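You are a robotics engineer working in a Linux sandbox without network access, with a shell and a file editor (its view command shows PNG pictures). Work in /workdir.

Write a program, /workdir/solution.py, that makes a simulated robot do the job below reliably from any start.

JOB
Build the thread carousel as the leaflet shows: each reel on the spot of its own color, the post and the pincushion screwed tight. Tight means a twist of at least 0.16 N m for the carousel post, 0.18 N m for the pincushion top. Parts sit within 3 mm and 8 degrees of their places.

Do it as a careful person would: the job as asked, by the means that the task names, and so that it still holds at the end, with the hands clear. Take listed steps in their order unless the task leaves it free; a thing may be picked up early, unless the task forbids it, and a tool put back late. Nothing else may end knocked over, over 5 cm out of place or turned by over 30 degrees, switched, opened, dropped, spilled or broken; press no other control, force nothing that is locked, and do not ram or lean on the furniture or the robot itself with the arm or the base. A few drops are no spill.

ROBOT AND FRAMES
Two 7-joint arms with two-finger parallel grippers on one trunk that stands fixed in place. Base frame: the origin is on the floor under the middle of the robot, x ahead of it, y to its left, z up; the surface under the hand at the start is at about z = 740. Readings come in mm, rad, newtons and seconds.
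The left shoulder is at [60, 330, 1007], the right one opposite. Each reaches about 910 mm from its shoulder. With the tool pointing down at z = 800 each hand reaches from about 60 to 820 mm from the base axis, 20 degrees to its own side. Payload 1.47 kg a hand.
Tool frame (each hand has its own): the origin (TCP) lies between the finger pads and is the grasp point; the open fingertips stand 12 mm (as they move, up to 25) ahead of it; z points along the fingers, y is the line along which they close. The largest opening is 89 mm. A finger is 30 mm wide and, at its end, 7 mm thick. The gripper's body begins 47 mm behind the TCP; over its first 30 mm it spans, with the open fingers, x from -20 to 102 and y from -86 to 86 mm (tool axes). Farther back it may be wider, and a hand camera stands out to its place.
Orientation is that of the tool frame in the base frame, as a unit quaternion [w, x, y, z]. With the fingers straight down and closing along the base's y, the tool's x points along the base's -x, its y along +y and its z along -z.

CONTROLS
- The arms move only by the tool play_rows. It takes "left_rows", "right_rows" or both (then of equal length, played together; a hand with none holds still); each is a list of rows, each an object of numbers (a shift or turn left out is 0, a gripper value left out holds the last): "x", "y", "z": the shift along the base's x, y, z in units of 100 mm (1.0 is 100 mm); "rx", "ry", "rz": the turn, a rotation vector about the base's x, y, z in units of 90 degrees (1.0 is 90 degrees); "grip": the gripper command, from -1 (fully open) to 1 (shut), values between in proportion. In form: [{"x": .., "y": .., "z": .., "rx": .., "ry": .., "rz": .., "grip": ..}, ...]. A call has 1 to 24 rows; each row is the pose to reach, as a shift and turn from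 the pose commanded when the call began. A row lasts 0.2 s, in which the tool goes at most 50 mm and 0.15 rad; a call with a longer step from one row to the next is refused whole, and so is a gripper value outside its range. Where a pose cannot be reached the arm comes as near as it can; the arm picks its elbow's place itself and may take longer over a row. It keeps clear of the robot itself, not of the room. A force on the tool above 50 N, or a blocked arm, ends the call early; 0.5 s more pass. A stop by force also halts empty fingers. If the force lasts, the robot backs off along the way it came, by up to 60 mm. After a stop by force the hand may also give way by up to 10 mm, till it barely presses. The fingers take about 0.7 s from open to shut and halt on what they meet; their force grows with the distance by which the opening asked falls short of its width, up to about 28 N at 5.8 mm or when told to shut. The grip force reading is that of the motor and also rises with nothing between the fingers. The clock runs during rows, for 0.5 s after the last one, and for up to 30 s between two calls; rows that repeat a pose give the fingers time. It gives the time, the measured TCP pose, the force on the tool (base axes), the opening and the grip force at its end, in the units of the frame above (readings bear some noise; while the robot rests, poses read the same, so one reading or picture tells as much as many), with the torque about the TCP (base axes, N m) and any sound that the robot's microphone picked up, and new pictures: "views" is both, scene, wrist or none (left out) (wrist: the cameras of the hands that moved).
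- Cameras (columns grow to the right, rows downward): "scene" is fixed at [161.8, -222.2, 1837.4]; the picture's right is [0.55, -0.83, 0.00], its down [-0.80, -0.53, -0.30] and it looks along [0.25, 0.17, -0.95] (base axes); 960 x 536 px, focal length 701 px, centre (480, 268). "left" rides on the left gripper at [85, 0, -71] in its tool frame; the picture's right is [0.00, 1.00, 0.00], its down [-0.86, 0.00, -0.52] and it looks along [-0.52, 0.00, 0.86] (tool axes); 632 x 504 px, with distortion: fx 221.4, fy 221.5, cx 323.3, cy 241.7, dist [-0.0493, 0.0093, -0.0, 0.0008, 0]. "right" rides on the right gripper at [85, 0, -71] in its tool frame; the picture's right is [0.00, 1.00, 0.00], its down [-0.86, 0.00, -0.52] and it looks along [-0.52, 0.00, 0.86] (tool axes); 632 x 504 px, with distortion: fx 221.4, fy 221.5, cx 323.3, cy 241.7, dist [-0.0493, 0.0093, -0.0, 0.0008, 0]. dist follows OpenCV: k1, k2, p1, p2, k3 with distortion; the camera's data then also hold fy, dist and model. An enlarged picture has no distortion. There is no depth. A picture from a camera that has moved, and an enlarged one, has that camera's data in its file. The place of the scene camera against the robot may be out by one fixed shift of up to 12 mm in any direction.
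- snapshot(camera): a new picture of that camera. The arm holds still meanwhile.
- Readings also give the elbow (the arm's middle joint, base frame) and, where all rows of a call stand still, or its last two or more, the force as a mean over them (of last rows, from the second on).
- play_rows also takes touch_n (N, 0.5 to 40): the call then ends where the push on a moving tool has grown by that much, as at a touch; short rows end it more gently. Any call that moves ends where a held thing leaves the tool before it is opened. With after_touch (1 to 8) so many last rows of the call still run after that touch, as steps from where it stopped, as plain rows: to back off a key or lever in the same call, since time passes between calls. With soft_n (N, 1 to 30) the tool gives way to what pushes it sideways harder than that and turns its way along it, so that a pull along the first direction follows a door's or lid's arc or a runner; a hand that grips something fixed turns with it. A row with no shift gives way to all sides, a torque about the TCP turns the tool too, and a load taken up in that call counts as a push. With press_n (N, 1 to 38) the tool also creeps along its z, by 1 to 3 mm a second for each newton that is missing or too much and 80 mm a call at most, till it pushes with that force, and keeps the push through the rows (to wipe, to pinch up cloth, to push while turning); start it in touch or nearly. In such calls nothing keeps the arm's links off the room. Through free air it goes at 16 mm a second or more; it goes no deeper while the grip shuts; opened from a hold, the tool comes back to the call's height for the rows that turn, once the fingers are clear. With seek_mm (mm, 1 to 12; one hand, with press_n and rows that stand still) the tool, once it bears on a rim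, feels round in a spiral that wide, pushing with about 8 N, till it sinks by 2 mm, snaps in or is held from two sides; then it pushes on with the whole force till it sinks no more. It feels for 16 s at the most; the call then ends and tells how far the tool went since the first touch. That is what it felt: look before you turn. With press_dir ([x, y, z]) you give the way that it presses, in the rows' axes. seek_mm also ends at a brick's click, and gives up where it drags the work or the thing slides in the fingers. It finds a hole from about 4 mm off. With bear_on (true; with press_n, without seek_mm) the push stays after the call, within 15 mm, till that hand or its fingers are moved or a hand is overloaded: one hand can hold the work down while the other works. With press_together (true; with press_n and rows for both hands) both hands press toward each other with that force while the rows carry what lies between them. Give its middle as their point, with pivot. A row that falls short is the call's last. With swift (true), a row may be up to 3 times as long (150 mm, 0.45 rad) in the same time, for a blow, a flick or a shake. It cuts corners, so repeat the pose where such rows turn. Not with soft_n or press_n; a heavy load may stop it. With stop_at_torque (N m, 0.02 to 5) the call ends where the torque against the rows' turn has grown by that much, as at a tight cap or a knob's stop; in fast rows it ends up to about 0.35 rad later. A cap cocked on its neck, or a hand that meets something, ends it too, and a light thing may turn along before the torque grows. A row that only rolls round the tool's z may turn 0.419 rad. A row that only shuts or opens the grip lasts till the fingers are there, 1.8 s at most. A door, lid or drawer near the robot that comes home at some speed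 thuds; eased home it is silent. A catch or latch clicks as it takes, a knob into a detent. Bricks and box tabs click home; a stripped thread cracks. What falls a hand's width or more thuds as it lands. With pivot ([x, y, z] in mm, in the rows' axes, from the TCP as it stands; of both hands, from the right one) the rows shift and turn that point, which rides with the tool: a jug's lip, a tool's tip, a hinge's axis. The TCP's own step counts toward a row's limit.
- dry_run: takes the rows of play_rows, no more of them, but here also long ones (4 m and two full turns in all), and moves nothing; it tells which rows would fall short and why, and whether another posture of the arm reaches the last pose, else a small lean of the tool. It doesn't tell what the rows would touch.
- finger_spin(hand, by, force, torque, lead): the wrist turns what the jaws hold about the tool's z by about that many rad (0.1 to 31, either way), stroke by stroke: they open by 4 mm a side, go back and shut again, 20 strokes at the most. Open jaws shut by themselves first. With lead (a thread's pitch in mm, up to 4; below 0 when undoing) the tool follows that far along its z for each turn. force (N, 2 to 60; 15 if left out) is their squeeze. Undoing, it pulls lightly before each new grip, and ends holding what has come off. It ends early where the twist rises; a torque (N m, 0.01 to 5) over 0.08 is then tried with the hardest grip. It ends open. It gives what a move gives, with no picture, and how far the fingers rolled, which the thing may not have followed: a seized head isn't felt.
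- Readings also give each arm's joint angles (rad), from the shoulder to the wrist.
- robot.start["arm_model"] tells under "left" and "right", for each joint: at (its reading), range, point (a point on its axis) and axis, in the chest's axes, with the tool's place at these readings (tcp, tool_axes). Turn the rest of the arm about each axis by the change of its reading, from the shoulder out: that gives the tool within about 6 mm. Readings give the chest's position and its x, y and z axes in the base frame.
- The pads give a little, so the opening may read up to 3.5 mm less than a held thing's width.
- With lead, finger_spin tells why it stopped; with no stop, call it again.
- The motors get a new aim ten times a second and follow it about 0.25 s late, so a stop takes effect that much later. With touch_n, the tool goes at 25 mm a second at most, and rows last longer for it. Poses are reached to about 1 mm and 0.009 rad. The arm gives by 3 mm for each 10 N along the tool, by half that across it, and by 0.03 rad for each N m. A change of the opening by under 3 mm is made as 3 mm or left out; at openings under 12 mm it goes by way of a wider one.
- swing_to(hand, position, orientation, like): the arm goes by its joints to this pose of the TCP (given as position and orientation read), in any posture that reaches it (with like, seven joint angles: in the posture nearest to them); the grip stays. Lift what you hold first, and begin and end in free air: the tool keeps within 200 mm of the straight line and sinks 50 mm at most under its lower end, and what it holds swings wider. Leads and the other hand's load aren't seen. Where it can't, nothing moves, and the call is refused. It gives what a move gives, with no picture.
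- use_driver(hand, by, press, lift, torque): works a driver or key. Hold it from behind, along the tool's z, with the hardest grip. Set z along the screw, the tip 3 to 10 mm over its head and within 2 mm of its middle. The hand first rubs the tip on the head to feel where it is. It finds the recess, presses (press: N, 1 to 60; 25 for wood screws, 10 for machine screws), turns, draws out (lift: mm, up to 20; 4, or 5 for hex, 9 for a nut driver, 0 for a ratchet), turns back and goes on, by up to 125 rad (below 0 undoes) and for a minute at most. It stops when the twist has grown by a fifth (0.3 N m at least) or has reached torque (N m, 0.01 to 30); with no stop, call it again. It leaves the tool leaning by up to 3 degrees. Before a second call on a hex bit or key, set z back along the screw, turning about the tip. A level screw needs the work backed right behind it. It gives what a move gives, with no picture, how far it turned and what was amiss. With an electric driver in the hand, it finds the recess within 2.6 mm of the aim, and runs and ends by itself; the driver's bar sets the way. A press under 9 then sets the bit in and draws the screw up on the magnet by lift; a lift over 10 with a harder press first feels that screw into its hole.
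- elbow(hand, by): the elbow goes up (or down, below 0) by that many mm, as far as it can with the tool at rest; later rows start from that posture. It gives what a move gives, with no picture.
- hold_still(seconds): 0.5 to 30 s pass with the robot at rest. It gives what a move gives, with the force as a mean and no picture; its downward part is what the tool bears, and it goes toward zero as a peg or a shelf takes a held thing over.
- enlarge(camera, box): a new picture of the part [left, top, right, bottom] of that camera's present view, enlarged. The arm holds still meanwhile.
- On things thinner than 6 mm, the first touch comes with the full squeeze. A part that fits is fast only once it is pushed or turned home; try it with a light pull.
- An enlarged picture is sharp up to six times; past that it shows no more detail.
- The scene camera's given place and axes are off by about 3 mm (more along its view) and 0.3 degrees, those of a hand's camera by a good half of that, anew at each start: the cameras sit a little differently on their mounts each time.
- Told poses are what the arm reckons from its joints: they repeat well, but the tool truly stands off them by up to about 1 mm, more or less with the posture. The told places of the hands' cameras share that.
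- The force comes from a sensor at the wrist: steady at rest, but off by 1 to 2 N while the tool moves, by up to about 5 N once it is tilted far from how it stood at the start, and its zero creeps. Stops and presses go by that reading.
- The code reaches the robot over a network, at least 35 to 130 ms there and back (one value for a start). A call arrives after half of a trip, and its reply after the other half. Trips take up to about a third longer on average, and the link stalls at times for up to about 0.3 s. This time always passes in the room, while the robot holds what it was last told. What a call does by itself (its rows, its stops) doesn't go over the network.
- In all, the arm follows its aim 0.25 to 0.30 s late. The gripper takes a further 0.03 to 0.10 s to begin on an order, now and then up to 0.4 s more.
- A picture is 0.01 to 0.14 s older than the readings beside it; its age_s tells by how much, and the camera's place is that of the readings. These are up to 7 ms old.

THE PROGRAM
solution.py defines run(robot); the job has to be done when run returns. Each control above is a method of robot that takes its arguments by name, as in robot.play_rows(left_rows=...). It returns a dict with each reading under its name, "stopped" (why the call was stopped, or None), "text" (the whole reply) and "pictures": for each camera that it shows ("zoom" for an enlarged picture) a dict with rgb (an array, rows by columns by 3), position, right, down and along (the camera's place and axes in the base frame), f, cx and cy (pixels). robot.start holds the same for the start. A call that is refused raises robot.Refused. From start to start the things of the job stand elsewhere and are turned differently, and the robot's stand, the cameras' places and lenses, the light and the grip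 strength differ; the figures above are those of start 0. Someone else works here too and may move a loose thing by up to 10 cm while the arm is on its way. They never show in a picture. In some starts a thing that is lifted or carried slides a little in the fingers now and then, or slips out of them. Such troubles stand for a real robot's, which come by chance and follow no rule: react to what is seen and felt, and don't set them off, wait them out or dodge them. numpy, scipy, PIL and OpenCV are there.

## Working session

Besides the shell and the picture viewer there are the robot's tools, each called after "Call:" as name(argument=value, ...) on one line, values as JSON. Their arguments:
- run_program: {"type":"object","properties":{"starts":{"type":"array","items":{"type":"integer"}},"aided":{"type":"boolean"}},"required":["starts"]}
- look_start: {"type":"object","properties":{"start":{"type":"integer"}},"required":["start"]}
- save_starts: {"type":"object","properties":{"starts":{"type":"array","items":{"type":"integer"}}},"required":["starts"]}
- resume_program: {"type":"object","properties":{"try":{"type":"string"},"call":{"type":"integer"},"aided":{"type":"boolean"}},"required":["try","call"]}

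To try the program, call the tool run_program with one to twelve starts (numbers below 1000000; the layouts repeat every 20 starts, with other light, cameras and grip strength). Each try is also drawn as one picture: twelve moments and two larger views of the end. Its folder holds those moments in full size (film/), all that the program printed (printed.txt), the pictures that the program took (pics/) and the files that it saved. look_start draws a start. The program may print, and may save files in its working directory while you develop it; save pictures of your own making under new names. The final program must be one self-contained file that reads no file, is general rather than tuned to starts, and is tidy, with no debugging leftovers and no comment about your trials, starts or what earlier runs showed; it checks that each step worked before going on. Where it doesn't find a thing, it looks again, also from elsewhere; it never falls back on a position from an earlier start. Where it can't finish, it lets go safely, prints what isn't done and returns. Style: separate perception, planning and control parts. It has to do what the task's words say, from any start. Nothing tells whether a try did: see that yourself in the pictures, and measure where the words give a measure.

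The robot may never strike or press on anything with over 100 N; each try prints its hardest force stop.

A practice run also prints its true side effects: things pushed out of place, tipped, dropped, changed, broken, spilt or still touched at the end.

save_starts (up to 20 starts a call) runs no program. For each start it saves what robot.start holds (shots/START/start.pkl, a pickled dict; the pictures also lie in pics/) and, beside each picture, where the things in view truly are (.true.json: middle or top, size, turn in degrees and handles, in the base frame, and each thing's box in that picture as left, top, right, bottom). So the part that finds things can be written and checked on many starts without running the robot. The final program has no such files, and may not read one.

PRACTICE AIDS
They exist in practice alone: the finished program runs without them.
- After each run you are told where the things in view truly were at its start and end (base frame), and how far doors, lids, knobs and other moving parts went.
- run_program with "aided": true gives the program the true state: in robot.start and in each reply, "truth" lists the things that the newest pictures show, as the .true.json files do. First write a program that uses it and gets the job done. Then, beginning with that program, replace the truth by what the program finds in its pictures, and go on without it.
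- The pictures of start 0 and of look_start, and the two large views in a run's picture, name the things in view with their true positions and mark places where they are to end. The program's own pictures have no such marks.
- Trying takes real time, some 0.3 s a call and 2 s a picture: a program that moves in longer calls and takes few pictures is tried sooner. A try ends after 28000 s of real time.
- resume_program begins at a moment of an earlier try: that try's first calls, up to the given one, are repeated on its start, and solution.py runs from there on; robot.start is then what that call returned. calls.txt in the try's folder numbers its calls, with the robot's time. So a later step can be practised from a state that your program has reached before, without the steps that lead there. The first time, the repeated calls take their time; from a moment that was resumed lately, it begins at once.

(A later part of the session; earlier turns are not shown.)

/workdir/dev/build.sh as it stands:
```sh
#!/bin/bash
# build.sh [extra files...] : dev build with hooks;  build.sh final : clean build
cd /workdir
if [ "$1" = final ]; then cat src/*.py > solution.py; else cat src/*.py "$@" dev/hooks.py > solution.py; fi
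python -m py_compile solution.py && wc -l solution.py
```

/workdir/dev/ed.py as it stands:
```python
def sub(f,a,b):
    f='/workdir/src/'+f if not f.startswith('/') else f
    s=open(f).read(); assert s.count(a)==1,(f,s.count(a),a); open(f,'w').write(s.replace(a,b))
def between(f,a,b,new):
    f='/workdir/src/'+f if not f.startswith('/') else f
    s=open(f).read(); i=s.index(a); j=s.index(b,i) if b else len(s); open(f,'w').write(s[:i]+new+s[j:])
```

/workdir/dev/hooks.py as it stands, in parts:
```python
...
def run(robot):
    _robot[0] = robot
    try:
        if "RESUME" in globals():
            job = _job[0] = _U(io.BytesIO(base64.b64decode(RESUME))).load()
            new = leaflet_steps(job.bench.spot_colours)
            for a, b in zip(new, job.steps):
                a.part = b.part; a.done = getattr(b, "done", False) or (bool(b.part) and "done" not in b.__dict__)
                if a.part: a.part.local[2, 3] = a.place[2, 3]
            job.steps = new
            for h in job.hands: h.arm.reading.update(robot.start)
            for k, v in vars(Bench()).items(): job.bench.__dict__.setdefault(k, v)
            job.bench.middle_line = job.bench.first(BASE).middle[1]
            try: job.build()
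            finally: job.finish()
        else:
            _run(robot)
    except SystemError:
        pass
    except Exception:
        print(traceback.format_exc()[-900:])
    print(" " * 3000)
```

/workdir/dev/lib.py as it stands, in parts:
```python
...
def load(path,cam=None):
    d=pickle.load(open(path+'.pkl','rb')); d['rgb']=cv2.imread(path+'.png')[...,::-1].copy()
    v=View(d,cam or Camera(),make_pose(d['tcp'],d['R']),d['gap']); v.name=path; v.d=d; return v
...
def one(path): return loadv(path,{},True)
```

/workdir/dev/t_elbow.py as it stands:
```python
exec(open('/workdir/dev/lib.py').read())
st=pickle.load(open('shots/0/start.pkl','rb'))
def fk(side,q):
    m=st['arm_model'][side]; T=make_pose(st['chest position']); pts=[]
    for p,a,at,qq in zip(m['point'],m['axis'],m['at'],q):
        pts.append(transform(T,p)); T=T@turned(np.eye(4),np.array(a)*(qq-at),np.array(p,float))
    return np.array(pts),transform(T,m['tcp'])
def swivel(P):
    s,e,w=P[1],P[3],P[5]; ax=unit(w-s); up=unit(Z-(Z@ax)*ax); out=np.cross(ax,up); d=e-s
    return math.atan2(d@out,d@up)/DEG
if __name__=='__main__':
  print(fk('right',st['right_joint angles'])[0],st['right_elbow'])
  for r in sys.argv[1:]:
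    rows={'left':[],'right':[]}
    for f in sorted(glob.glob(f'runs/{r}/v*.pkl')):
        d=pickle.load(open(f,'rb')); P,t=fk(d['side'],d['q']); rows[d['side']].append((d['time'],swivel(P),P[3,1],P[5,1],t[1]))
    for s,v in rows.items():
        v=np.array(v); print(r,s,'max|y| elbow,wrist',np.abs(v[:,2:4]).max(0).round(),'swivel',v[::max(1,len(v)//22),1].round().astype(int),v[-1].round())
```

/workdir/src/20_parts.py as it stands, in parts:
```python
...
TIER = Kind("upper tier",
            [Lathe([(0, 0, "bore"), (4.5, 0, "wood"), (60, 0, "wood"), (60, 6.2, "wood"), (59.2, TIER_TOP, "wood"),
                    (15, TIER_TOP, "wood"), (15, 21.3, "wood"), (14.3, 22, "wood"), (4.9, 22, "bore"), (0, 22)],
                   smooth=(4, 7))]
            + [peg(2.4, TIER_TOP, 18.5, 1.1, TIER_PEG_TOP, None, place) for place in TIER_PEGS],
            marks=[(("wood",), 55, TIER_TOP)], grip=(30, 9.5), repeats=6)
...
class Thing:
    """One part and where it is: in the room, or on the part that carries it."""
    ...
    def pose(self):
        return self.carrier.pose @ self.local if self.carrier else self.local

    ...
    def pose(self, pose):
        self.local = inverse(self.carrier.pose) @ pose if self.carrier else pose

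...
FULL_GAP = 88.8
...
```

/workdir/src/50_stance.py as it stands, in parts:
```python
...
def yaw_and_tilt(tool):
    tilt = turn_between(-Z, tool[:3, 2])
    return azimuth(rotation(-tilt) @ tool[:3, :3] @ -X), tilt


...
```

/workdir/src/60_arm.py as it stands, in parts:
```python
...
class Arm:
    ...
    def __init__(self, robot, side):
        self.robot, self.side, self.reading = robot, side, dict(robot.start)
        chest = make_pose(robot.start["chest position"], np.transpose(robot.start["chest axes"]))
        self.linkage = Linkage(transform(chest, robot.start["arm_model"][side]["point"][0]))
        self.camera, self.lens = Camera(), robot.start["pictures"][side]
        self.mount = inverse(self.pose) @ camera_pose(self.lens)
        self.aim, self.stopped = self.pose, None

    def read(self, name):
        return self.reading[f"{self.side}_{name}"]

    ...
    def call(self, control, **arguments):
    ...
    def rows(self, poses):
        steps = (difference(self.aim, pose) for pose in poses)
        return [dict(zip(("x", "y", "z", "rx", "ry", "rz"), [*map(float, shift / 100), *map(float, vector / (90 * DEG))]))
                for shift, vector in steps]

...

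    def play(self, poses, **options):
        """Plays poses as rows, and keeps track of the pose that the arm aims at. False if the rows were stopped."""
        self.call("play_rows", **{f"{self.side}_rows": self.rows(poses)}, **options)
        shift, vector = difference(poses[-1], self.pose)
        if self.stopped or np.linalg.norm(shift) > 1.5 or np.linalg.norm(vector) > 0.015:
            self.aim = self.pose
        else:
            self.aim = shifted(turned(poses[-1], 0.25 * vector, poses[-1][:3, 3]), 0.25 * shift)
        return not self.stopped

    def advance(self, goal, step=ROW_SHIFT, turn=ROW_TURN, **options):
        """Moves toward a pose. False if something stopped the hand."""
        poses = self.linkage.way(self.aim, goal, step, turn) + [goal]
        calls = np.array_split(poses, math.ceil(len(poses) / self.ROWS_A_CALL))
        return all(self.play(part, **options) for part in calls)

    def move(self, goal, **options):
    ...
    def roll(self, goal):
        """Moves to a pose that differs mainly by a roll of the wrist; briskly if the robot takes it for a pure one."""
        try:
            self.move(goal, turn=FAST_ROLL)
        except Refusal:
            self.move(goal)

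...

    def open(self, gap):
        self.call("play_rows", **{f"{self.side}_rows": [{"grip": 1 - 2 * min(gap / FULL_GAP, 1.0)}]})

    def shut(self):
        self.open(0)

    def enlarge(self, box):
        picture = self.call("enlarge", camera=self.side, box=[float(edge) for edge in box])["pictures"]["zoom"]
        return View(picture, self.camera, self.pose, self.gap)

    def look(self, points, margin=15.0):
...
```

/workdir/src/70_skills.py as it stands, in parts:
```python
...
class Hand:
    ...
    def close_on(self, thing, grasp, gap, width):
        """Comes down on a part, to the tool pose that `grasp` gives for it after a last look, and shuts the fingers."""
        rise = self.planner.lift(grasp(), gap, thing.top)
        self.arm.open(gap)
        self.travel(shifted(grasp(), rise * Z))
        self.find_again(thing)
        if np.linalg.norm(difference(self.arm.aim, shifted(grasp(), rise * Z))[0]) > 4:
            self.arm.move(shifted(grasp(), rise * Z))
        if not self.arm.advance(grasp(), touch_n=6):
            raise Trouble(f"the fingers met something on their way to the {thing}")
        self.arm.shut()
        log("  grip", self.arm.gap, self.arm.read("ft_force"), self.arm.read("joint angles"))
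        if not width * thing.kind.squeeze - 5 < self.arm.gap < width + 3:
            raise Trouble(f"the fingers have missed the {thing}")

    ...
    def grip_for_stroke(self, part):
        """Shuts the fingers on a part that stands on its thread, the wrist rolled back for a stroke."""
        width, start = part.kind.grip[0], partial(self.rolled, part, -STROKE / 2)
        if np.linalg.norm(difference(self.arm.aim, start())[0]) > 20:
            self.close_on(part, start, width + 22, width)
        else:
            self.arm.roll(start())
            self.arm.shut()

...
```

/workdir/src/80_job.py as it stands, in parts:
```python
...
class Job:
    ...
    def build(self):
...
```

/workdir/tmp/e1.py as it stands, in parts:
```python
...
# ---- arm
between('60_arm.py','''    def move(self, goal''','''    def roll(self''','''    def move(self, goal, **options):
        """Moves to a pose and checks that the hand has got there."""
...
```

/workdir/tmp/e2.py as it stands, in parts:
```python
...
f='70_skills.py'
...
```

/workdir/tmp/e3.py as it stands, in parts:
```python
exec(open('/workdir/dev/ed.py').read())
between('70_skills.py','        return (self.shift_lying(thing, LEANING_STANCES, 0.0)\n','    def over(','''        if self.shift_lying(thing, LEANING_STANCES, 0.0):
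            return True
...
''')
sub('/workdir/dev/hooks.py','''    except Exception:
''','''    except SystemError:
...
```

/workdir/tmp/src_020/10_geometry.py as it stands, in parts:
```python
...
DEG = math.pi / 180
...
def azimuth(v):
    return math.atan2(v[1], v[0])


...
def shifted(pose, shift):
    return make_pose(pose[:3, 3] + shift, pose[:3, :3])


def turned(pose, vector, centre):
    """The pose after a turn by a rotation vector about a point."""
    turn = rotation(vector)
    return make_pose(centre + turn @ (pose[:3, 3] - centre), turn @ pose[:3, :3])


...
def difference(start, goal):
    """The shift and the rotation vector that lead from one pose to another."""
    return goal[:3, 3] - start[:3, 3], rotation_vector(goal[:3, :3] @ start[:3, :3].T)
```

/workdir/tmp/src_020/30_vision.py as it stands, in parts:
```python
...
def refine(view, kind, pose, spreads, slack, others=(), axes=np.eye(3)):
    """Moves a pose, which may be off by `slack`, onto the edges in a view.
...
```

View /workdir/tmp/m.png

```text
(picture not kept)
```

```bash
cd /workdir && cat > tmp/t1.py <<'EOF'
exec(open('/workdir/dev/lib.py').read())
log=lambda *a:None
R='runs/035_start18/'
for k in (103,106,109,110,114,120):
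    v=one(R+f'v{k:03d}'); p=[t for t in v.d['things'] if t[0]=='upper tier'][0][2]
    th=Thing(TIER,p)
    fits=[refine(v,TIER,turned(p,a*DEG*Z,th.middle),(2,2,0.3,0.002,0.002,0.05),2) for a in range(-14,15,2)]
    b=max(fits,key=lambda f:f.edges); print(k,v.d['time'],np.round(difference(p,b.pose)[1]/DEG,1),round(b.edges,2),'yaw',round(azimuth(b.pose[:3,0])/DEG%60,1), 'tool yaw', round(yaw_and_tilt(v.tool)[0]/DEG,1))
EOF
python tmp/t1.py; grep -n "5[5-7][0-9]\.[0-9] s" runs/035_start18/calls.txt | cut -c1-200 | head -30
```

```text
103 540.0 [-0. -0.  0.] 0.82 yaw 34.1 tool yaw -60.0
106 544.1 [ 0.  -0.   4.8] 0.84 yaw 4.8 tool yaw -34.1
109 561.6 [-0.  -0.   9.9] 0.63 yaw 10.1 tool yaw -33.7
110 573.3 [-0.  -0.  10.9] 0.82 yaw 11.0 tool yaw -32.9
114 590.5 [-0.  -0.  10.5] 0.84 yaw 10.9 tool yaw -35.9
120 619.9 [ 0.  -0.   0.1] 0.73 yaw 11.0 tool yaw 70.8
400:400 551.2 s play_rows
401:401 552.4 s play_rows
402:402 559.1 s play_rows
403:403 560.2 s play_rows
404:404 560.3 s dry_run
405:405 561.6 s play_rows
406:406 561.7 s enlarge
407:407 562.1 s enlarge
408:408 562.3 s enlarge
409:409 563.2 s snapshot
410:410 564.5 s play_rows
411:411 565.7 s play_rows
412:412 567.4 s play_rows
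413:413 571.0 s play_rows
414:414 572.1 s play_rows
415:415 573.3 s play_rows
416:416 573.4 s enlarge
417:417 573.8 s dry_run
418:418 575.2 s play_rows
419:419 576.5 s play_rows
420:420 579.6 s play_rows
421:421 579.7 s enlarge
```

```bash
cd /workdir && awk '/^STEP 18 /{p=1} p' runs/035_start15/printed.txt | grep -v "^ *$" | sed 's/  */ /g' | cut -c1-170 | head -60
```

```text
STEP 18 pincushion t=824.2
 pick pincushion left 60 0 75.6
 settle pincushion v198 [281.34 308.23 739.67] [ 0.37 -0.98 -0.33] -0.0 0.87 0.50
 grip 53.3 [-0.5, -0.6, 0.5] [0.038, -0.49, 0.094, 3.11, 0.08, 0.522, -2.044]
 held v199 [-0.27 0.21 0.22] 0.81 0.48
 settle base v200 [424.3 101.06 739.94] [-0.99 0.01 -0.06] -0.0 0.94 0.56
 settle post v201 [424.28 100.78 763.94] [-0.05 0.13 0. ] 0.0 1.00 0.82
 held v202 [-1.19 0.1 -0.41] 0.60 0.53
 SLID [-0.46 0.2 -0.9 ] [ 1.04 -0.14 -0.02] 0.78
 TRUTH ribbon roll true-new [ -9.39 -6.25 -87.25] true-old [ -9.13 -5.83 -86.35] tilt 0 est 1.1 0.1
 above [ 0.51 0. 15.31]
 in [0.24 0.23 2.82] [-0.9, 0.0, 0.6] 52.7 True
 stroke True [423.7, 100.3, 957.3] 53.3 [0.5, -2.9, 0.1] [0.06, -0.18, 0.06]
 stroke True [423.4, 100.1, 956.3] 52.7 [-2.1, -3.6, 2.4] [0.16, -0.12, 0.06]
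 stroke True [423.2, 99.7, 955.0] 52.7 [-1.2, -3.1, 0.0] [0.06, -0.08, 0.07]
 stroke True [423.0, 104.6, 954.6] 52.7 [-2.0, 2.4, -0.3] [0.37, -0.06, 0.06]
 twists 1.85 0.09 [-10.2, 6.3, 8.5]
 twists 0.7 0.05 [-7.3, 7.1, 7.2]
 twists 0.7 0.15 [-2.0, -1.8, -0.7]
 twists 0.35 0.52 [-0.5, -1.4, -0.4]
 settle pincushion v203 [420.8 96.44 910.94] [-3.47 -4.34 0. ] -0.0 0.23 0.55
NOT SEATED?
 settle pincushion v204 [422.02 96.73 910.94] [-2.25 -4.05 0. ] 0.0 0.25 0.53
NOT SEATED?
 settle pincushion v205 [420.18 97.34 910.94] [-4.1 -3.44 -0. ] 0.0 0.21 0.50
NOT SEATED?
 settle pincushion v206 [422.39 96.54 910.94] [-1.88 -4.25 0. ] -0.0 0.20 0.54
NOT SEATED?
TROUBLE: the pincushion is not in its place.
 elbow left 114.0 [0.183, -0.63, -0.592, 2.407, -0.346, 1.299, -1.791] [339.8, 500.0, 999.9]
 -> 43.0 [-0.251, -0.525, -0.246, 2.419, -0.127, 1.241, -1.997] [340.1, 499.6, 1000.0]
 base (array([-1.85, -8.02, -0.22]), array([ 0.01, -0. , 2.62])) 0.49
stock [] v207
[('pincushion', [309.0, 231.0, 764.0], 68, 0.36)]
STEP 18 pincushion t=950.8
 shift lying pincushion left -15 1 77.6 [292.98 246.6 754.62] 1.1868238913561442
 settle pincushion v227 [292.57 243.61 754.62] [-1.57 -4.18 -0. ] -7.9 0.10 0.01
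TROUBLE: the pincushion is not where it was.
 elbow left 73.0 [-0.061, -0.56, -0.403, 2.416, -0.22, 1.257, -1.913] [339.4, 500.4, 1000.1]
 -> 34.0 [-0.309, -0.522, -0.199, 2.421, -0.105, 1.237, -2.021] [339.9, 499.5, 1000.0]
 base (array([ 0.14, -0.29, 0.11]), array([-0., -0., 0.])) 0.46
stock [] v228
[('pincushion', [311.0, 63.0, 764.0], 68, 0.37)]
STEP 18 pincushion t=1011.0
 elbow right 84.0 [0.216, -0.707, -0.36, 2.512, -0.239, 1.312, -1.574] [340.6, -398.9, 1000.1]
 -> 51.0 [0.035, -0.674, -0.22, 2.515, -0.143, 1.292, -1.674] [340.6, -399.4, 1000.3]
TROUBLE: neither hand can stand the pincushion up.
 base (array([-0.05, -0.02, -0.23]), array([ 0., -0., -0.])) 0.48
stock ['pincushion'] v248
[]
 base (array([ 0.1 , -0.11, 0.78]), array([-0., -0., -0.])) 0.42
stock [] v268
[('pincushion', [462.0, -55.0, 764.0], 68, 0.38)]
STEP 18 pincushion t=1122.6
 shift lying pincushion right -15 1 77.6 [477.63 -97.59 754.62] 1.1868238913561442
 settle pincushion v288 [454.26 -87.65 754.62] [-6.63 -9.51 -0. ] 8.9 0.03 0.01
TROUBLE: the pincushion is not where it was.
 base (array([-0.05, 0.35, -0.59]), array([0., 0., 0.])) 0.48
stock ['pincushion'] v289
[]
```

View /workdir/runs/035_start15/film.png

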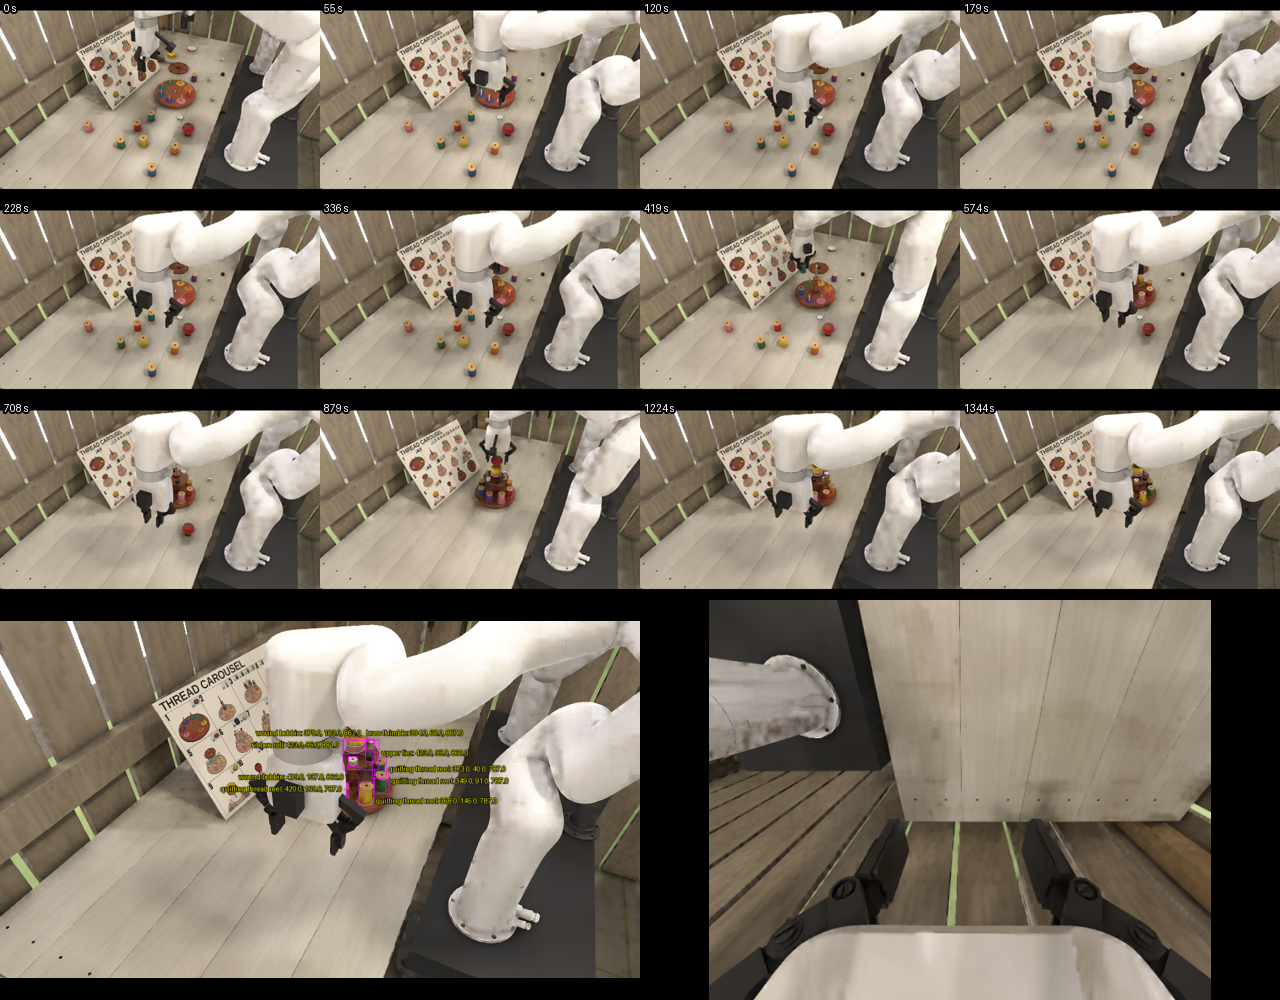

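```bash
cd /workdir && cat > tmp/t2.py <<'EOF'
exec(open('/workdir/dev/t_elbow.py').read().split("if __name__")[0])
m=st['arm_model']['right']
for k in m: print(k, np.array(m[k]).round(2).tolist())
for r,ks in (('035_start15',(200,202,203)),('035_start18',(170,172,173))):
  for k in ks:
    d=pickle.load(open(f'runs/{r}/v{k:03d}.pkl','rb')); P,t=fk(d['side'],d['q']); print(r,k,d['side'],d['q'],d['tcp'],round(swivel(P)))
EOF
python tmp/t2.py; grep -v "^\[(\|^ *$" runs/035_start16/printed.txt | cut -c1-190 | head -24
```

```text
at [1.22, -0.49, -0.93, 2.17, -0.4, 1.3, -2.68]
range [[-3.05, 3.05], [-2.02, 2.06], [-3.05, 3.05], [-0.05, 3.16], [-3.05, 3.05], [-1.66, 3.11], [-3.05, 3.05]]
point [[60.0, -330.0, 0.0], [60.0, -330.0, 0.0], [12.8, -459.4, 258.6], [61.9, -447.8, 273.4], [387.4, -318.1, 250.2], [387.4, -318.1, 250.2], [455.4, -284.0, 153.3]]
axis [[0.0, 0.0, 1.0], [-0.94, 0.34, 0.0], [-0.16, -0.44, 0.88], [-0.32, 0.87, 0.38], [0.86, 0.43, -0.27], [-0.45, 0.89, -0.0], [0.0, -0.0, -1.0]]
stock [] v000
calibrated right [0.03 1.04 0.58] [-0.15 -0.01 -0.05] [425.39  99.93 740.01] 0.08
  elbow right 230.0 [0.904, -1.047, -0.78, 2.459, -0.653, 1.576, -1.127] [340.5, -400.1, 1000.0]
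     -> 45.0 [0.002, -0.67, -0.197, 2.515, -0.127, 1.293, -1.688] [339.4, -400.9, 999.6]
calibrated left [ 1.   -0.39  0.6 ] [-0.14  0.07 -0.07] [425.45 100.1  740.08] 0.15
STEP 0 post t=89.8
  elbow left 188.0 [0.548, -0.831, -0.822, 2.381, -0.576, 1.433, -1.557] [339.9, 499.6, 1000.0]
     -> 40.0 [-0.267, -0.524, -0.23, 2.417, -0.122, 1.241, -1.997] [340.1, 499.1, 1000.3]
 shift lying post right 22 1 50.6 [345. -60. 740.] 0.0
  settle post v030 [ 354.48 -116.03  759.94] [-0.74 -2.48  0.02] -0.2 0.69 0.83
  grip 26.5 [-0.3, 0.2, 0.5] [0.232, 0.026, 0.642, 2.714, -0.934, 0.485, -0.972]
  held v031 [ 0.27  0.23 -0.14] 0.73 0.66
  elbow right 175.0 [-0.852, -0.848, 1.913, 1.983, -0.293, 1.484, 2.087] [338.8, -48.1, 942.5]
     -> 48.0 [-1.459, -0.431, 2.677, 1.936, -0.691, 1.726, 2.456] [339.0, -48.3, 943.0]
  elbow right 81.0 [-1.379, -0.658, 2.573, 1.955, -0.565, 1.522, 2.498] [338.7, -49.2, 852.5]
     -> 52.0 [-1.552, -0.609, 2.77, 1.941, -0.651, 1.585, 2.569] [338.7, -48.7, 853.0]
  held v032 [-0.17 -0.47 -0.17] 0.79 0.68
  down [ 0.44 -0.69  0.25] stopped in row 5 (right hand): the force on the tool changed
 posture [-1.278, -0.457, 2.47, 1.943, -0.644, 1.698, 2.391]
   ! 131.9 {'the right upper arm leant on something, up to 45 N': '', 'hardest press of base, trunk or arm so far': '44 N', 'stops so far': 1}
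   ! stop 131.9 stopped in row 22 (right hand): the arm was blocked; the commanded pose is now the measured one
TROUBLE: the right hand was stopped: stopped in row 22 (right hand): the arm was blocked; the commanded pose is now the measured one.
   ! 133.0 {'the right upper arm leant on something, up to 44 N': '', 'hardest press of base, trunk or arm so far': '44 N', 'stops so far': 1}
   ! 135.9 {'the right upper arm leant on something, up to 102 N': '', 'hardest press of base, trunk or arm so far': '100 N', 'stops so far': 2}Traceback (most recent call last):
  File "/workdir/tmp/t2.py", line 3, in <module>
    for k in m: print(k, np.array(m[k]).round(2).tolist())
                         ~~~~~~~~~~~~~~~~~~~~^^^
numpy._core._exceptions._UFuncOutputCastingError: Cannot cast ufunc 'multiply' output from dtype('float64') to dtype('bool') with casting rule 'same_kind'
```

```bash
cd /workdir && cat > tmp/t2.py <<'EOF'
exec(open('/workdir/dev/t_elbow.py').read().split("if __name__")[0])
m=st['arm_model']['right']
for k in list(m)[4:]: print(k, m[k])
for r,ks in (('035_start15',(200,202,203)),('035_start18',(170,172,173))):
  for k in ks:
    d=pickle.load(open(f'runs/{r}/v{k:03d}.pkl','rb')); P,t=fk(d['side'],d['q']); print(r,k,d['side'],d['q'],d['tcp'],round(swivel(P)))
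EOF
python tmp/t2.py; sed -n '95,106p' runs/035_start16/calls.txt | cut -c1-150; grep -h -A1 "  elbow" runs/035_start1[2-9]/printed.txt | grep -- "->" | awk '{print int($2/20)*20}' | sort -n | uniq -c
```

```text
slides [False, False, False, False, False, False, False]
tcp [455.7, -284.0, 3.5]
tool_axes [[-1.0, -0.0002, -0.0016], [-0.0002, 1.0, -0.0002], [0.0016, -0.0002, -1.0]]
035_start15 200 left [0.237, -0.129, 0.293, 2.115, 0.035, 1.15, -2.011] [433.7 105.2 988.1] 3
035_start15 202 left [0.237, -0.129, 0.293, 2.115, 0.035, 1.15, -2.011] [433.7 105.2 988.1] 3
035_start15 203 left [0.312, -0.168, 0.234, 2.079, 0.042, 1.218, -1.33] [ 424.2   99.7 1015.6] 3
035_start18 170 left [0.281, -0.058, 0.11, 2.047, 0.003, 1.145, -2.129] [482.9 155.5 987.4] 0
035_start18 172 left [0.143, -0.047, 0.192, 2.04, 0.003, 1.145, 1.326] [494.  178.6 985.7] 1
035_start18 173 left [0.143, -0.047, 0.192, 2.04, 0.003, 1.145, 1.326] [494.  178.6 985.7] 1
95 144.9 s play_rows
96 145.8 s play_rows
97 146.8 s play_rows
98 149.5 s play_rows
99 150.6 s play_rows
100 153.3 s play_rows
101 154.3 s play_rows
102 156.8 s play_rows
103 157.7 s play_rows
104 160.1 s play_rows
105 160.9 s play_rows
106 162.0 s play_rows
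      3 0
      9 20
     26 40
     29 60
      1 80
```

```bash
cd /workdir && python - <<'EOF'
import cv2
im=cv2.imread('runs/035_start16/film.png'); cv2.imwrite('tmp/m.png', im[400:1000])
EOF
```

```text
(no output)
```

View /workdir/tmp/m.png

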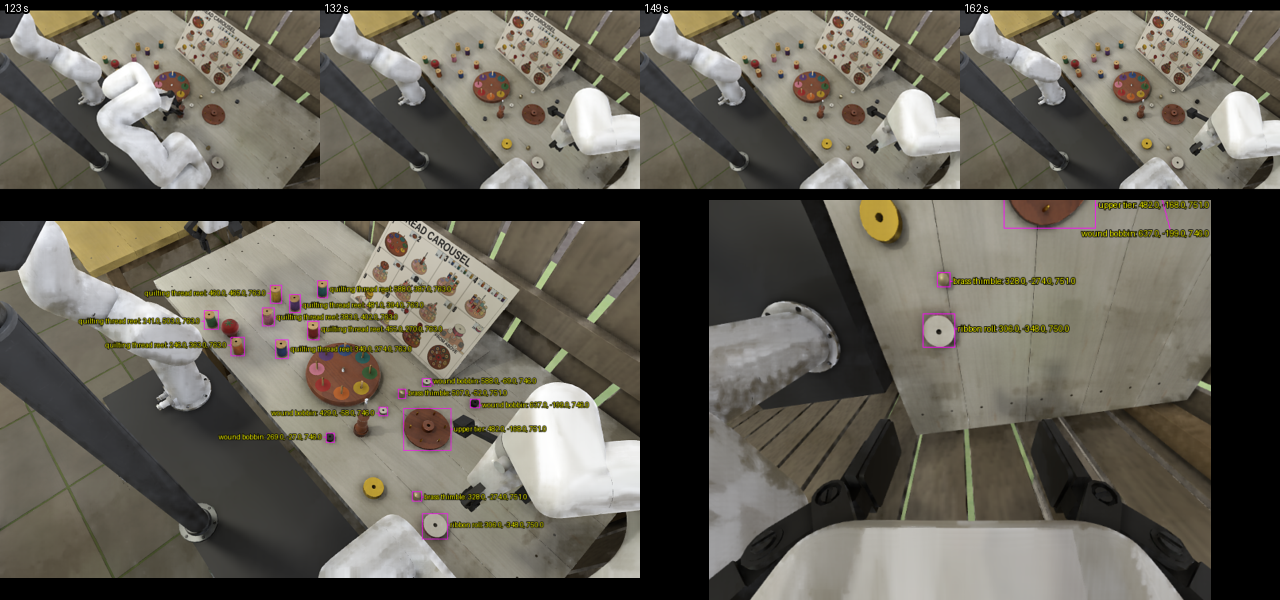

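```bash
cd /workdir && cat > tmp/e4.py <<'EOF'
exec(open('/workdir/dev/ed.py').read())
f='60_arm.py'
between(f,'    def play(self','    def advance(','''    def play(self, poses, **options):
        """Plays poses as rows, and keeps track of the pose that the arm aims at. False if the rows were stopped.

        A free hand learns from where it ends up. One that is tied to something fixed doesn't, or it would strain at it.
        """
        self.call("play_rows", **{f"{self.side}_rows": self.rows(poses)}, **options)
        shift, vector = difference(poses[-1], self.pose)
        if self.tied and not self.stopped:
            self.aim = poses[-1]
        elif self.stopped or np.linalg.norm(shift) > 1.5 or np.linalg.norm(vector) > 0.015:
            self.aim = self.pose
        else:
            self.aim = shifted(turned(poses[-1], 0.25 * vector, poses[-1][:3, 3]), 0.25 * shift)
        return not self.stopped

''')
sub(f,'self.aim, self.stopped = self.pose, None','self.aim, self.stopped, self.tied = self.pose, None, False')
between(f,'    def open(self, gap):','    def enlarge(','''    def open(self, gap):
        self.call("play_rows", **{f"{self.side}_rows": [{"grip": 1 - 2 * min(gap / FULL_GAP, 1.0)}]})
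        self.tied = False

    def shut(self, tied):
        """Shuts the fingers, on a loose thing or on one that ties the hand to its place."""
        self.open(0)
        self.tied = tied

''')
f='70_skills.py'
sub(f,'''        self.arm.shut()
        log("  grip"''','''        self.arm.shut(tied=bool(thing.carrier))
        log("  grip"''')
sub(f,'''            self.arm.roll(start())
            self.arm.shut()''','''            self.arm.roll(start())
            self.arm.shut(tied=True)''')
sub(f,'''0.0
        self.arm.shut()''','''0.0
        self.arm.shut(tied=True)''')
sub('/workdir/dev/hooks.py','''h.arm.reading.update(robot.start)
''','''h.arm.reading.update(robot.start); h.arm.tied = False
''')
EOF
python tmp/e4.py
cat > tmp/spy.py <<'EOF'
_play0 = Arm.play
def _spy(self, poses, **o):
    r = _play0(self, poses, **o)
    if self.tied:
        T = self.robot.snapshot(camera="scene")["truth"]
        print("   spy", round(self.read("joint angles")[6], 2), np.round(self.read("position"), 1), self.read("ft_force"), self.read("torque")[2], [(t["name"][:6], round(t["yaw"])) for t in T if any(w in t["name"] for w in ("tier", "ribbon", "tape", "post", "pinc"))], [round(t["yaw"]) for t in T if "reel" in t["name"]][:1])
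    return r
Arm.play = _spy
EOF
cat > dev/resume.sh <<'EOF'
#!/bin/bash
# resume.sh RUN TIME [extra files] : builds a solution that goes on from that checkpoint; prints the call number
cd /workdir
echo "RESUME = '$(base64 -w0 runs/$1/state_$2.pkl)'" > tmp/resume.py
grep " $2 s" runs/$1/calls.txt
shift; shift
dev/build.sh tmp/resume.py "$@"
EOF
dev/resume.sh 035_start18 813.5 tmp/spy.py; for s in 12 13 14 15 17 18 19; do awk '/^STEP 1[678] /{p=1} p' runs/035_start$s/printed.txt | grep "  in " | head -4| awk -F']' '{printf "%s] ", $1}' | sed 's/  */ /g'; echo; done
```

```text
620 813.5 s play_rows
2006 solution.py
 in [0.08 0.69 0.49] in [-0.13 0.35 0.37] in [0.29 0.4 2.9 ] 
 in [ 0.22 0.03 52.13] in [-0.36 -0.01 0.41] in [0.24 0.3 0.09] in [ 0.13 -0.01 3.48] 
 in [0.17 0.13 0.47] in [ 0.13 0.04 -0.4 ] in [-0.11 0.24 3.01] 
 in [-0.17 -0.17 0.48] in [ 0.48 -0.3 -0.35] in [0.24 0.23 2.82] 
 in [-0.06 -0.1 0.58] in [ 0.11 -0.63 -0.28] in [ 0.36 -0.2 3.41] 
 in [0.05 0.39 1.14] in [-0.41 -0.09 0. ] in [ 0.38 -0.05 2.96] 
 in [ 0.44 -0.05 0.52] in [-0.06 -0.33 0.16] in [-0.03 -0.11 3.15] 
```

Call:
resume_program(try="035_start18", call=620, aided=true)

```text
start 18: the program ran to its end; ended at 921 s after 66 calls; force stops 0; side effects: none; picture: runs/036_start18/film.png
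truly, at the start (base frame, mm): quilting thread reel middle [372.0, 425.0, 763.0], turned -47.0 degrees; quilting thread reel middle [312.0, 526.0, 763.0], turned 32.0 degrees; quilting thread reel middle [557.0, 418.0, 763.0], turned -142.0 degrees; quilting thread reel middle [420.0, 502.0, 763.0], turned -61.0 degrees; quilting thread reel middle [587.0, 355.0, 763.0], turned -143.0 degrees; quilting thread reel middle [369.0, 335.0, 763.0], turned 130.0 degrees; quilting thread reel middle [559.0, 493.0, 763.0], turned -9.0 degrees; quilting thread reel middle [692.0, 516.0, 763.0], turned 29.0 degrees; upper tier middle [658.0, -162.0, 751.0], turned -176.0 degrees; brass thimble middle [349.0, -3.0, 751.0], turned 174.0 degrees; wound bobbin middle [289.0, 145.0, 746.0], turned 113.0 degrees; wound bobbin middle [327.0, 60.0, 746.0], turned -8.0 degrees; brass thimble middle [302.0, -268.0, 751.0], turned 72.0 degrees; wound bobbin middle [402.0, -29.0, 746.0], turned 160.0 degrees; wound bobbin middle [371.0, -257.0, 746.0], turned 135.0 degrees; ribbon roll middle [491.0, -189.0, 750.0], turned -127.0 degrees
truly, at the end (base frame, mm): quilting thread reel middle [401.0, 150.0, 787.0], turned -143.0 degrees; quilting thread reel middle [422.0, 97.0, 787.0], turned 90.0 degrees; quilting thread reel middle [475.0, 76.0, 787.0], turned 146.0 degrees; quilting thread reel middle [527.0, 98.0, 787.0], turned -157.0 degrees; quilting thread reel middle [549.0, 150.0, 787.0], turned -56.0 degrees; quilting thread reel middle [528.0, 202.0, 787.0], turned 142.0 degrees; quilting thread reel middle [475.0, 223.0, 787.0], turned -83.0 degrees; quilting thread reel middle [423.0, 202.0, 787.0], turned -67.0 degrees; upper tier middle [476.0, 150.0, 860.0], turned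 -159.0 degrees; brass thimble middle [432.0, 157.0, 867.0], turned 155.0 degrees; wound bobbin middle [447.0, 115.0, 862.0], turned 103.0 degrees; wound bobbin middle [492.0, 108.0, 862.0], turned 17.0 degrees; brass thimble middle [520.0, 143.0, 867.0], turned 100.0 degrees; wound bobbin middle [504.0, 184.0, 862.0], turned 115.0 degrees; wound bobbin middle [460.0, 191.0, 862.0], turned 162.0 degrees; ribbon roll middle [475.0, 150.0, 881.0], turned -100.0 degrees
```

```bash
cd /workdir; grep "spy\|twists\|FINAL\|  in" runs/036_start18/printed.txt | sed 's/  */ /g' | cut -c1-190
```

```text
 in [ 0.2 -0.13 3.17] [0.8, -0.7, 0.9] 52.8 True
 spy 0.01 [475. 150.2 958. ] [0.7, -0.1, 0.7] -0.01 [('upper ', -149), ('ribbon', -90)] [-143]
 spy -2.13 [474.9 149.9 957.6] [1.3, 0.1, 0.4] -0.01 [('upper ', -149), ('ribbon', -91)] [-143]
 spy 0.01 [475.1 149.7 957.2] [0.9, 0.4, 0.8] -0.03 [('upper ', -149), ('ribbon', -91)] [-143]
 spy -2.13 [474.8 149.7 956.7] [0.9, 0.1, 3.1] 0.0 [('upper ', -149), ('ribbon', -91)] [-143]
 spy 0.01 [474.6 150.1 955.9] [-2.3, 1.6, 1.6] 0.01 [('upper ', -149), ('ribbon', -91)] [-143]
 spy -2.13 [475.3 150.4 955.6] [1.2, 0.6, 0.5] -0.03 [('upper ', -149), ('ribbon', -91)] [-143]
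 spy 0.01 [475.1 150.3 955.3] [0.6, -0.5, 0.6] 0.01 [('upper ', -149), ('ribbon', -91)] [-143]
 spy -2.13 [474.8 150. 954.8] [1.1, -0.2, 0.7] -0.03 [('upper ', -149), ('ribbon', -91)] [-143]
 spy 0.45 [474.6 150.1 954.7] [-1.4, 0.9, 1.3] 0.23 [('upper ', -159), ('ribbon', -100)] [-143]
 twists 1.85 0.23 [-1.4, 0.9, 1.3]
 spy 0.11 [474.9 150.4 954.7] [-1.7, 0.4, 1.7] 0.57 [('upper ', -159), ('ribbon', -100)] [-143]
 twists 0.35 0.57 [-1.7, 0.4, 1.7]
FINAL skew -9.373081706137906
```

```bash
cd /workdir && cat > tmp/spy2.py <<'EOF'
STOP_AT = 1
_turn0 = Arm.turn
def _spy(self, angle, centre, step, **o):
    r = _turn0(self, angle, centre, step, **o)
    def tw(): return round(self.read("torque")[2] + np.cross((self.pose[:3, 3] - centre) / 1000, self.read("ft_force"))[2], 2)
    out = [tw()]
    for _ in range(8):
        if out[-1] > 0.5: break
        _turn0(self, 0.05, centre, step, **o); out.append(tw())
    print("   spy", [float(v) for v in out], self.read("torque"), self.read("ft_force"), self.read("position"))
    return r
Arm.turn = _spy
EOF
dev/build.sh tmp/spy2.py; awk '/^STEP 1 /{exit} 1' runs/035_start15/printed.txt | grep -v "^ *$\|stroke\|elbow\|   ->" | sed 's/  */ /g' | cut -c1-330 | head -24
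```

```text
2009 solution.py
stock ['post', 'reel'] v000
[('base', [426.0, 103.0, 769.0], 0, 0.62), ('upper tier', [499.0, -132.0, 751.0], 0, 0.73), ('pincushion', [282.0, 311.0, 764.0], 0, 0.63), ('tape measure', [418.0, 436.0, 764.0], 90, 0.35), ('ribbon roll', [499.0, -374.0, 751.0], 0, 0.81), ('teal reel', [457.0, 303.0, 763.0], 0, 0.97), ('pink reel', [670.0, 470.0, 763.0], 0, 0.
 base (array([ 0.62, -0.81, -0.01]), array([-0., 0., -0.])) 0.72
stock ['post', 'reel'] v020
[]
 base (array([-0.7 , 1.12, 0.28]), array([ 0., -0., 0.])) 0.71
stock ['reel'] v040
[('post', [615.0, -165.0, 755.0], 94, 0.63)]
calibrated right [ 0.63 -0.93 0.77] [ 0.04 -0.01 -0.08] [425.46 100.66 740.05] 0.18
calibrated left [ 1.48 -1.34 -1.38] [-0.01 -0.02 -0.09] [424.8 100.52 739.98] 0.15
STEP 0 post t=192.5
 shift lying post right 30 1 50.6 [ 600. -210. 740.] 0.0
 settle post v070 [ 694.92 -167.59 759.9 ] [ 0.56 1.19 -0.01] 0.3 0.76 0.66
 grip 26.4 [-0.3, -0.9, 0.5] [0.607, 0.586, -0.37, 2.11, -0.48, -0.017, -2.264]
 held v071 [ 0.68 -0.19 -0.45] 0.78 0.67
 held v072 [-0.23 0.53 -0.19] 0.74 0.69
 down [ 0.03 0.88 19.87] stopped in row 2 (right hand): the force on the tool changed
TROUBLE: something is in the way of the post.
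 held v073 [-1.68 0.21 -3.35] 0.31 0.71
 SLID [3.55 1.18 3.48] [ 0.18 -11.31 1.2 ] 0.57
 TRUTH ribbon roll true-new [ -41.18 -107.59 -128.31] true-old [ -41.47 -102.75 -126.7 ] tilt 0 est 11.3 0.1
 down [ 0.38 -0.18 2.19] stopped in row 4 (right hand): the force on the tool changed
 base (array([0.1 , 0.01, 0.04]), array([-0., -0., 0.])) 0.74
stock [] v074
```

Call:
run_program(starts=[18,14], aided=true)

```text
start 18: the program ran to its end; ended at 272 s after 181 calls; force stops 0; side effects: none; picture: runs/037_start18/film.png
truly, at the start (base frame, mm): quilting thread reel middle [372.0, 425.0, 763.0], turned -47.0 degrees; quilting thread reel middle [312.0, 526.0, 763.0], turned 32.0 degrees; quilting thread reel middle [557.0, 418.0, 763.0], turned -142.0 degrees; quilting thread reel middle [420.0, 502.0, 763.0], turned -61.0 degrees; quilting thread reel middle [587.0, 355.0, 763.0], turned -143.0 degrees; quilting thread reel middle [369.0, 335.0, 763.0], turned 130.0 degrees; quilting thread reel middle [559.0, 493.0, 763.0], turned -9.0 degrees; quilting thread reel middle [692.0, 516.0, 763.0], turned 29.0 degrees; upper tier middle [658.0, -162.0, 751.0], turned -176.0 degrees; brass thimble middle [349.0, -3.0, 751.0], turned 174.0 degrees; wound bobbin middle [289.0, 145.0, 746.0], turned 113.0 degrees; wound bobbin middle [327.0, 60.0, 746.0], turned -8.0 degrees; brass thimble middle [302.0, -268.0, 751.0], turned 72.0 degrees; wound bobbin middle [402.0, -29.0, 746.0], turned 160.0 degrees; wound bobbin middle [371.0, -257.0, 746.0], turned 135.0 degrees; ribbon roll middle [491.0, -189.0, 750.0], turned -127.0 degrees
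truly, at the end (base frame, mm): quilting thread reel middle [372.0, 425.0, 763.0], turned -47.0 degrees; quilting thread reel middle [312.0, 526.0, 763.0], turned 32.0 degrees; quilting thread reel middle [557.0, 418.0, 763.0], turned -142.0 degrees; quilting thread reel middle [420.0, 502.0, 763.0], turned -61.0 degrees; quilting thread reel middle [587.0, 355.0, 763.0], turned -143.0 degrees; quilting thread reel middle [369.0, 335.0, 763.0], turned 130.0 degrees; quilting thread reel middle [559.0, 493.0, 763.0], turned -9.0 degrees; quilting thread reel middle [692.0, 516.0, 763.0], turned 29.0 degrees; upper tier middle [658.0, -162.0, 751.0], turned -176.0 degrees; brass thimble middle [349.0, -3.0, 751.0], turned 174.0 degrees; wound bobbin middle [289.0, 145.0, 746.0], turned 113.0 degrees; wound bobbin middle [327.0, 60.0, 746.0], turned -8.0 degrees; brass thimble middle [302.0, -268.0, 751.0], turned 72.0 degrees; wound bobbin middle [402.0, -29.0, 746.0], turned 160.0 degrees; wound bobbin middle [371.0, -257.0, 746.0], turned 135.0 degrees; ribbon roll middle [491.0, -189.0, 750.0], turned -127.0 degrees

start 14: the program ran to its end; ended at 289 s after 206 calls; force stops 0; side effects: none; picture: runs/037_start14/film.png
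truly, at the start (base frame, mm): quilting thread reel middle [529.0, 232.0, 763.0], turned -51.0 degrees; quilting thread reel middle [487.0, 296.0, 763.0], turned -3.0 degrees; quilting thread reel middle [405.0, 258.0, 763.0], turned 26.0 degrees; quilting thread reel middle [392.0, 178.0, 763.0], turned 80.0 degrees; quilting thread reel middle [354.0, -141.0, 763.0], turned 154.0 degrees; quilting thread reel middle [589.0, 310.0, 763.0], turned 61.0 degrees; quilting thread reel middle [694.0, 151.0, 763.0], turned -98.0 degrees; quilting thread reel middle [683.0, 223.0, 763.0], turned 21.0 degrees; upper tier middle [595.0, -276.0, 751.0], turned -91.0 degrees; brass thimble middle [386.0, 23.0, 751.0], turned 137.0 degrees; wound bobbin middle [699.0, -12.0, 746.0], turned -108.0 degrees; wound bobbin middle [388.0, -429.0, 746.0], turned -104.0 degrees; brass thimble middle [389.0, -380.0, 751.0], turned -76.0 degrees; wound bobbin middle [443.0, -226.0, 746.0], turned 73.0 degrees; wound bobbin middle [703.0, -187.0, 746.0], turned 140.0 degrees; ribbon roll middle [479.0, -521.0, 750.0], turned 70.0 degrees
truly, at the end (base frame, mm): quilting thread reel middle [529.0, 232.0, 763.0], turned -51.0 degrees; quilting thread reel middle [487.0, 296.0, 763.0], turned -3.0 degrees; quilting thread reel middle [405.0, 258.0, 763.0], turned 26.0 degrees; quilting thread reel middle [392.0, 178.0, 763.0], turned 80.0 degrees; quilting thread reel middle [354.0, -141.0, 763.0], turned 154.0 degrees; quilting thread reel middle [589.0, 310.0, 763.0], turned 61.0 degrees; quilting thread reel middle [694.0, 151.0, 763.0], turned -98.0 degrees; quilting thread reel middle [683.0, 223.0, 763.0], turned 21.0 degrees; upper tier middle [595.0, -276.0, 751.0], turned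 -91.0 degrees; brass thimble middle [386.0, 23.0, 751.0], turned 137.0 degrees; wound bobbin middle [699.0, -12.0, 746.0], turned -108.0 degrees; wound bobbin middle [388.0, -429.0, 746.0], turned -104.0 degrees; brass thimble middle [389.0, -380.0, 751.0], turned -76.0 degrees; wound bobbin middle [443.0, -226.0, 746.0], turned 73.0 degrees; wound bobbin middle [703.0, -187.0, 746.0], turned 140.0 degrees; ribbon roll middle [479.0, -521.0, 750.0], turned 70.0 degrees
```

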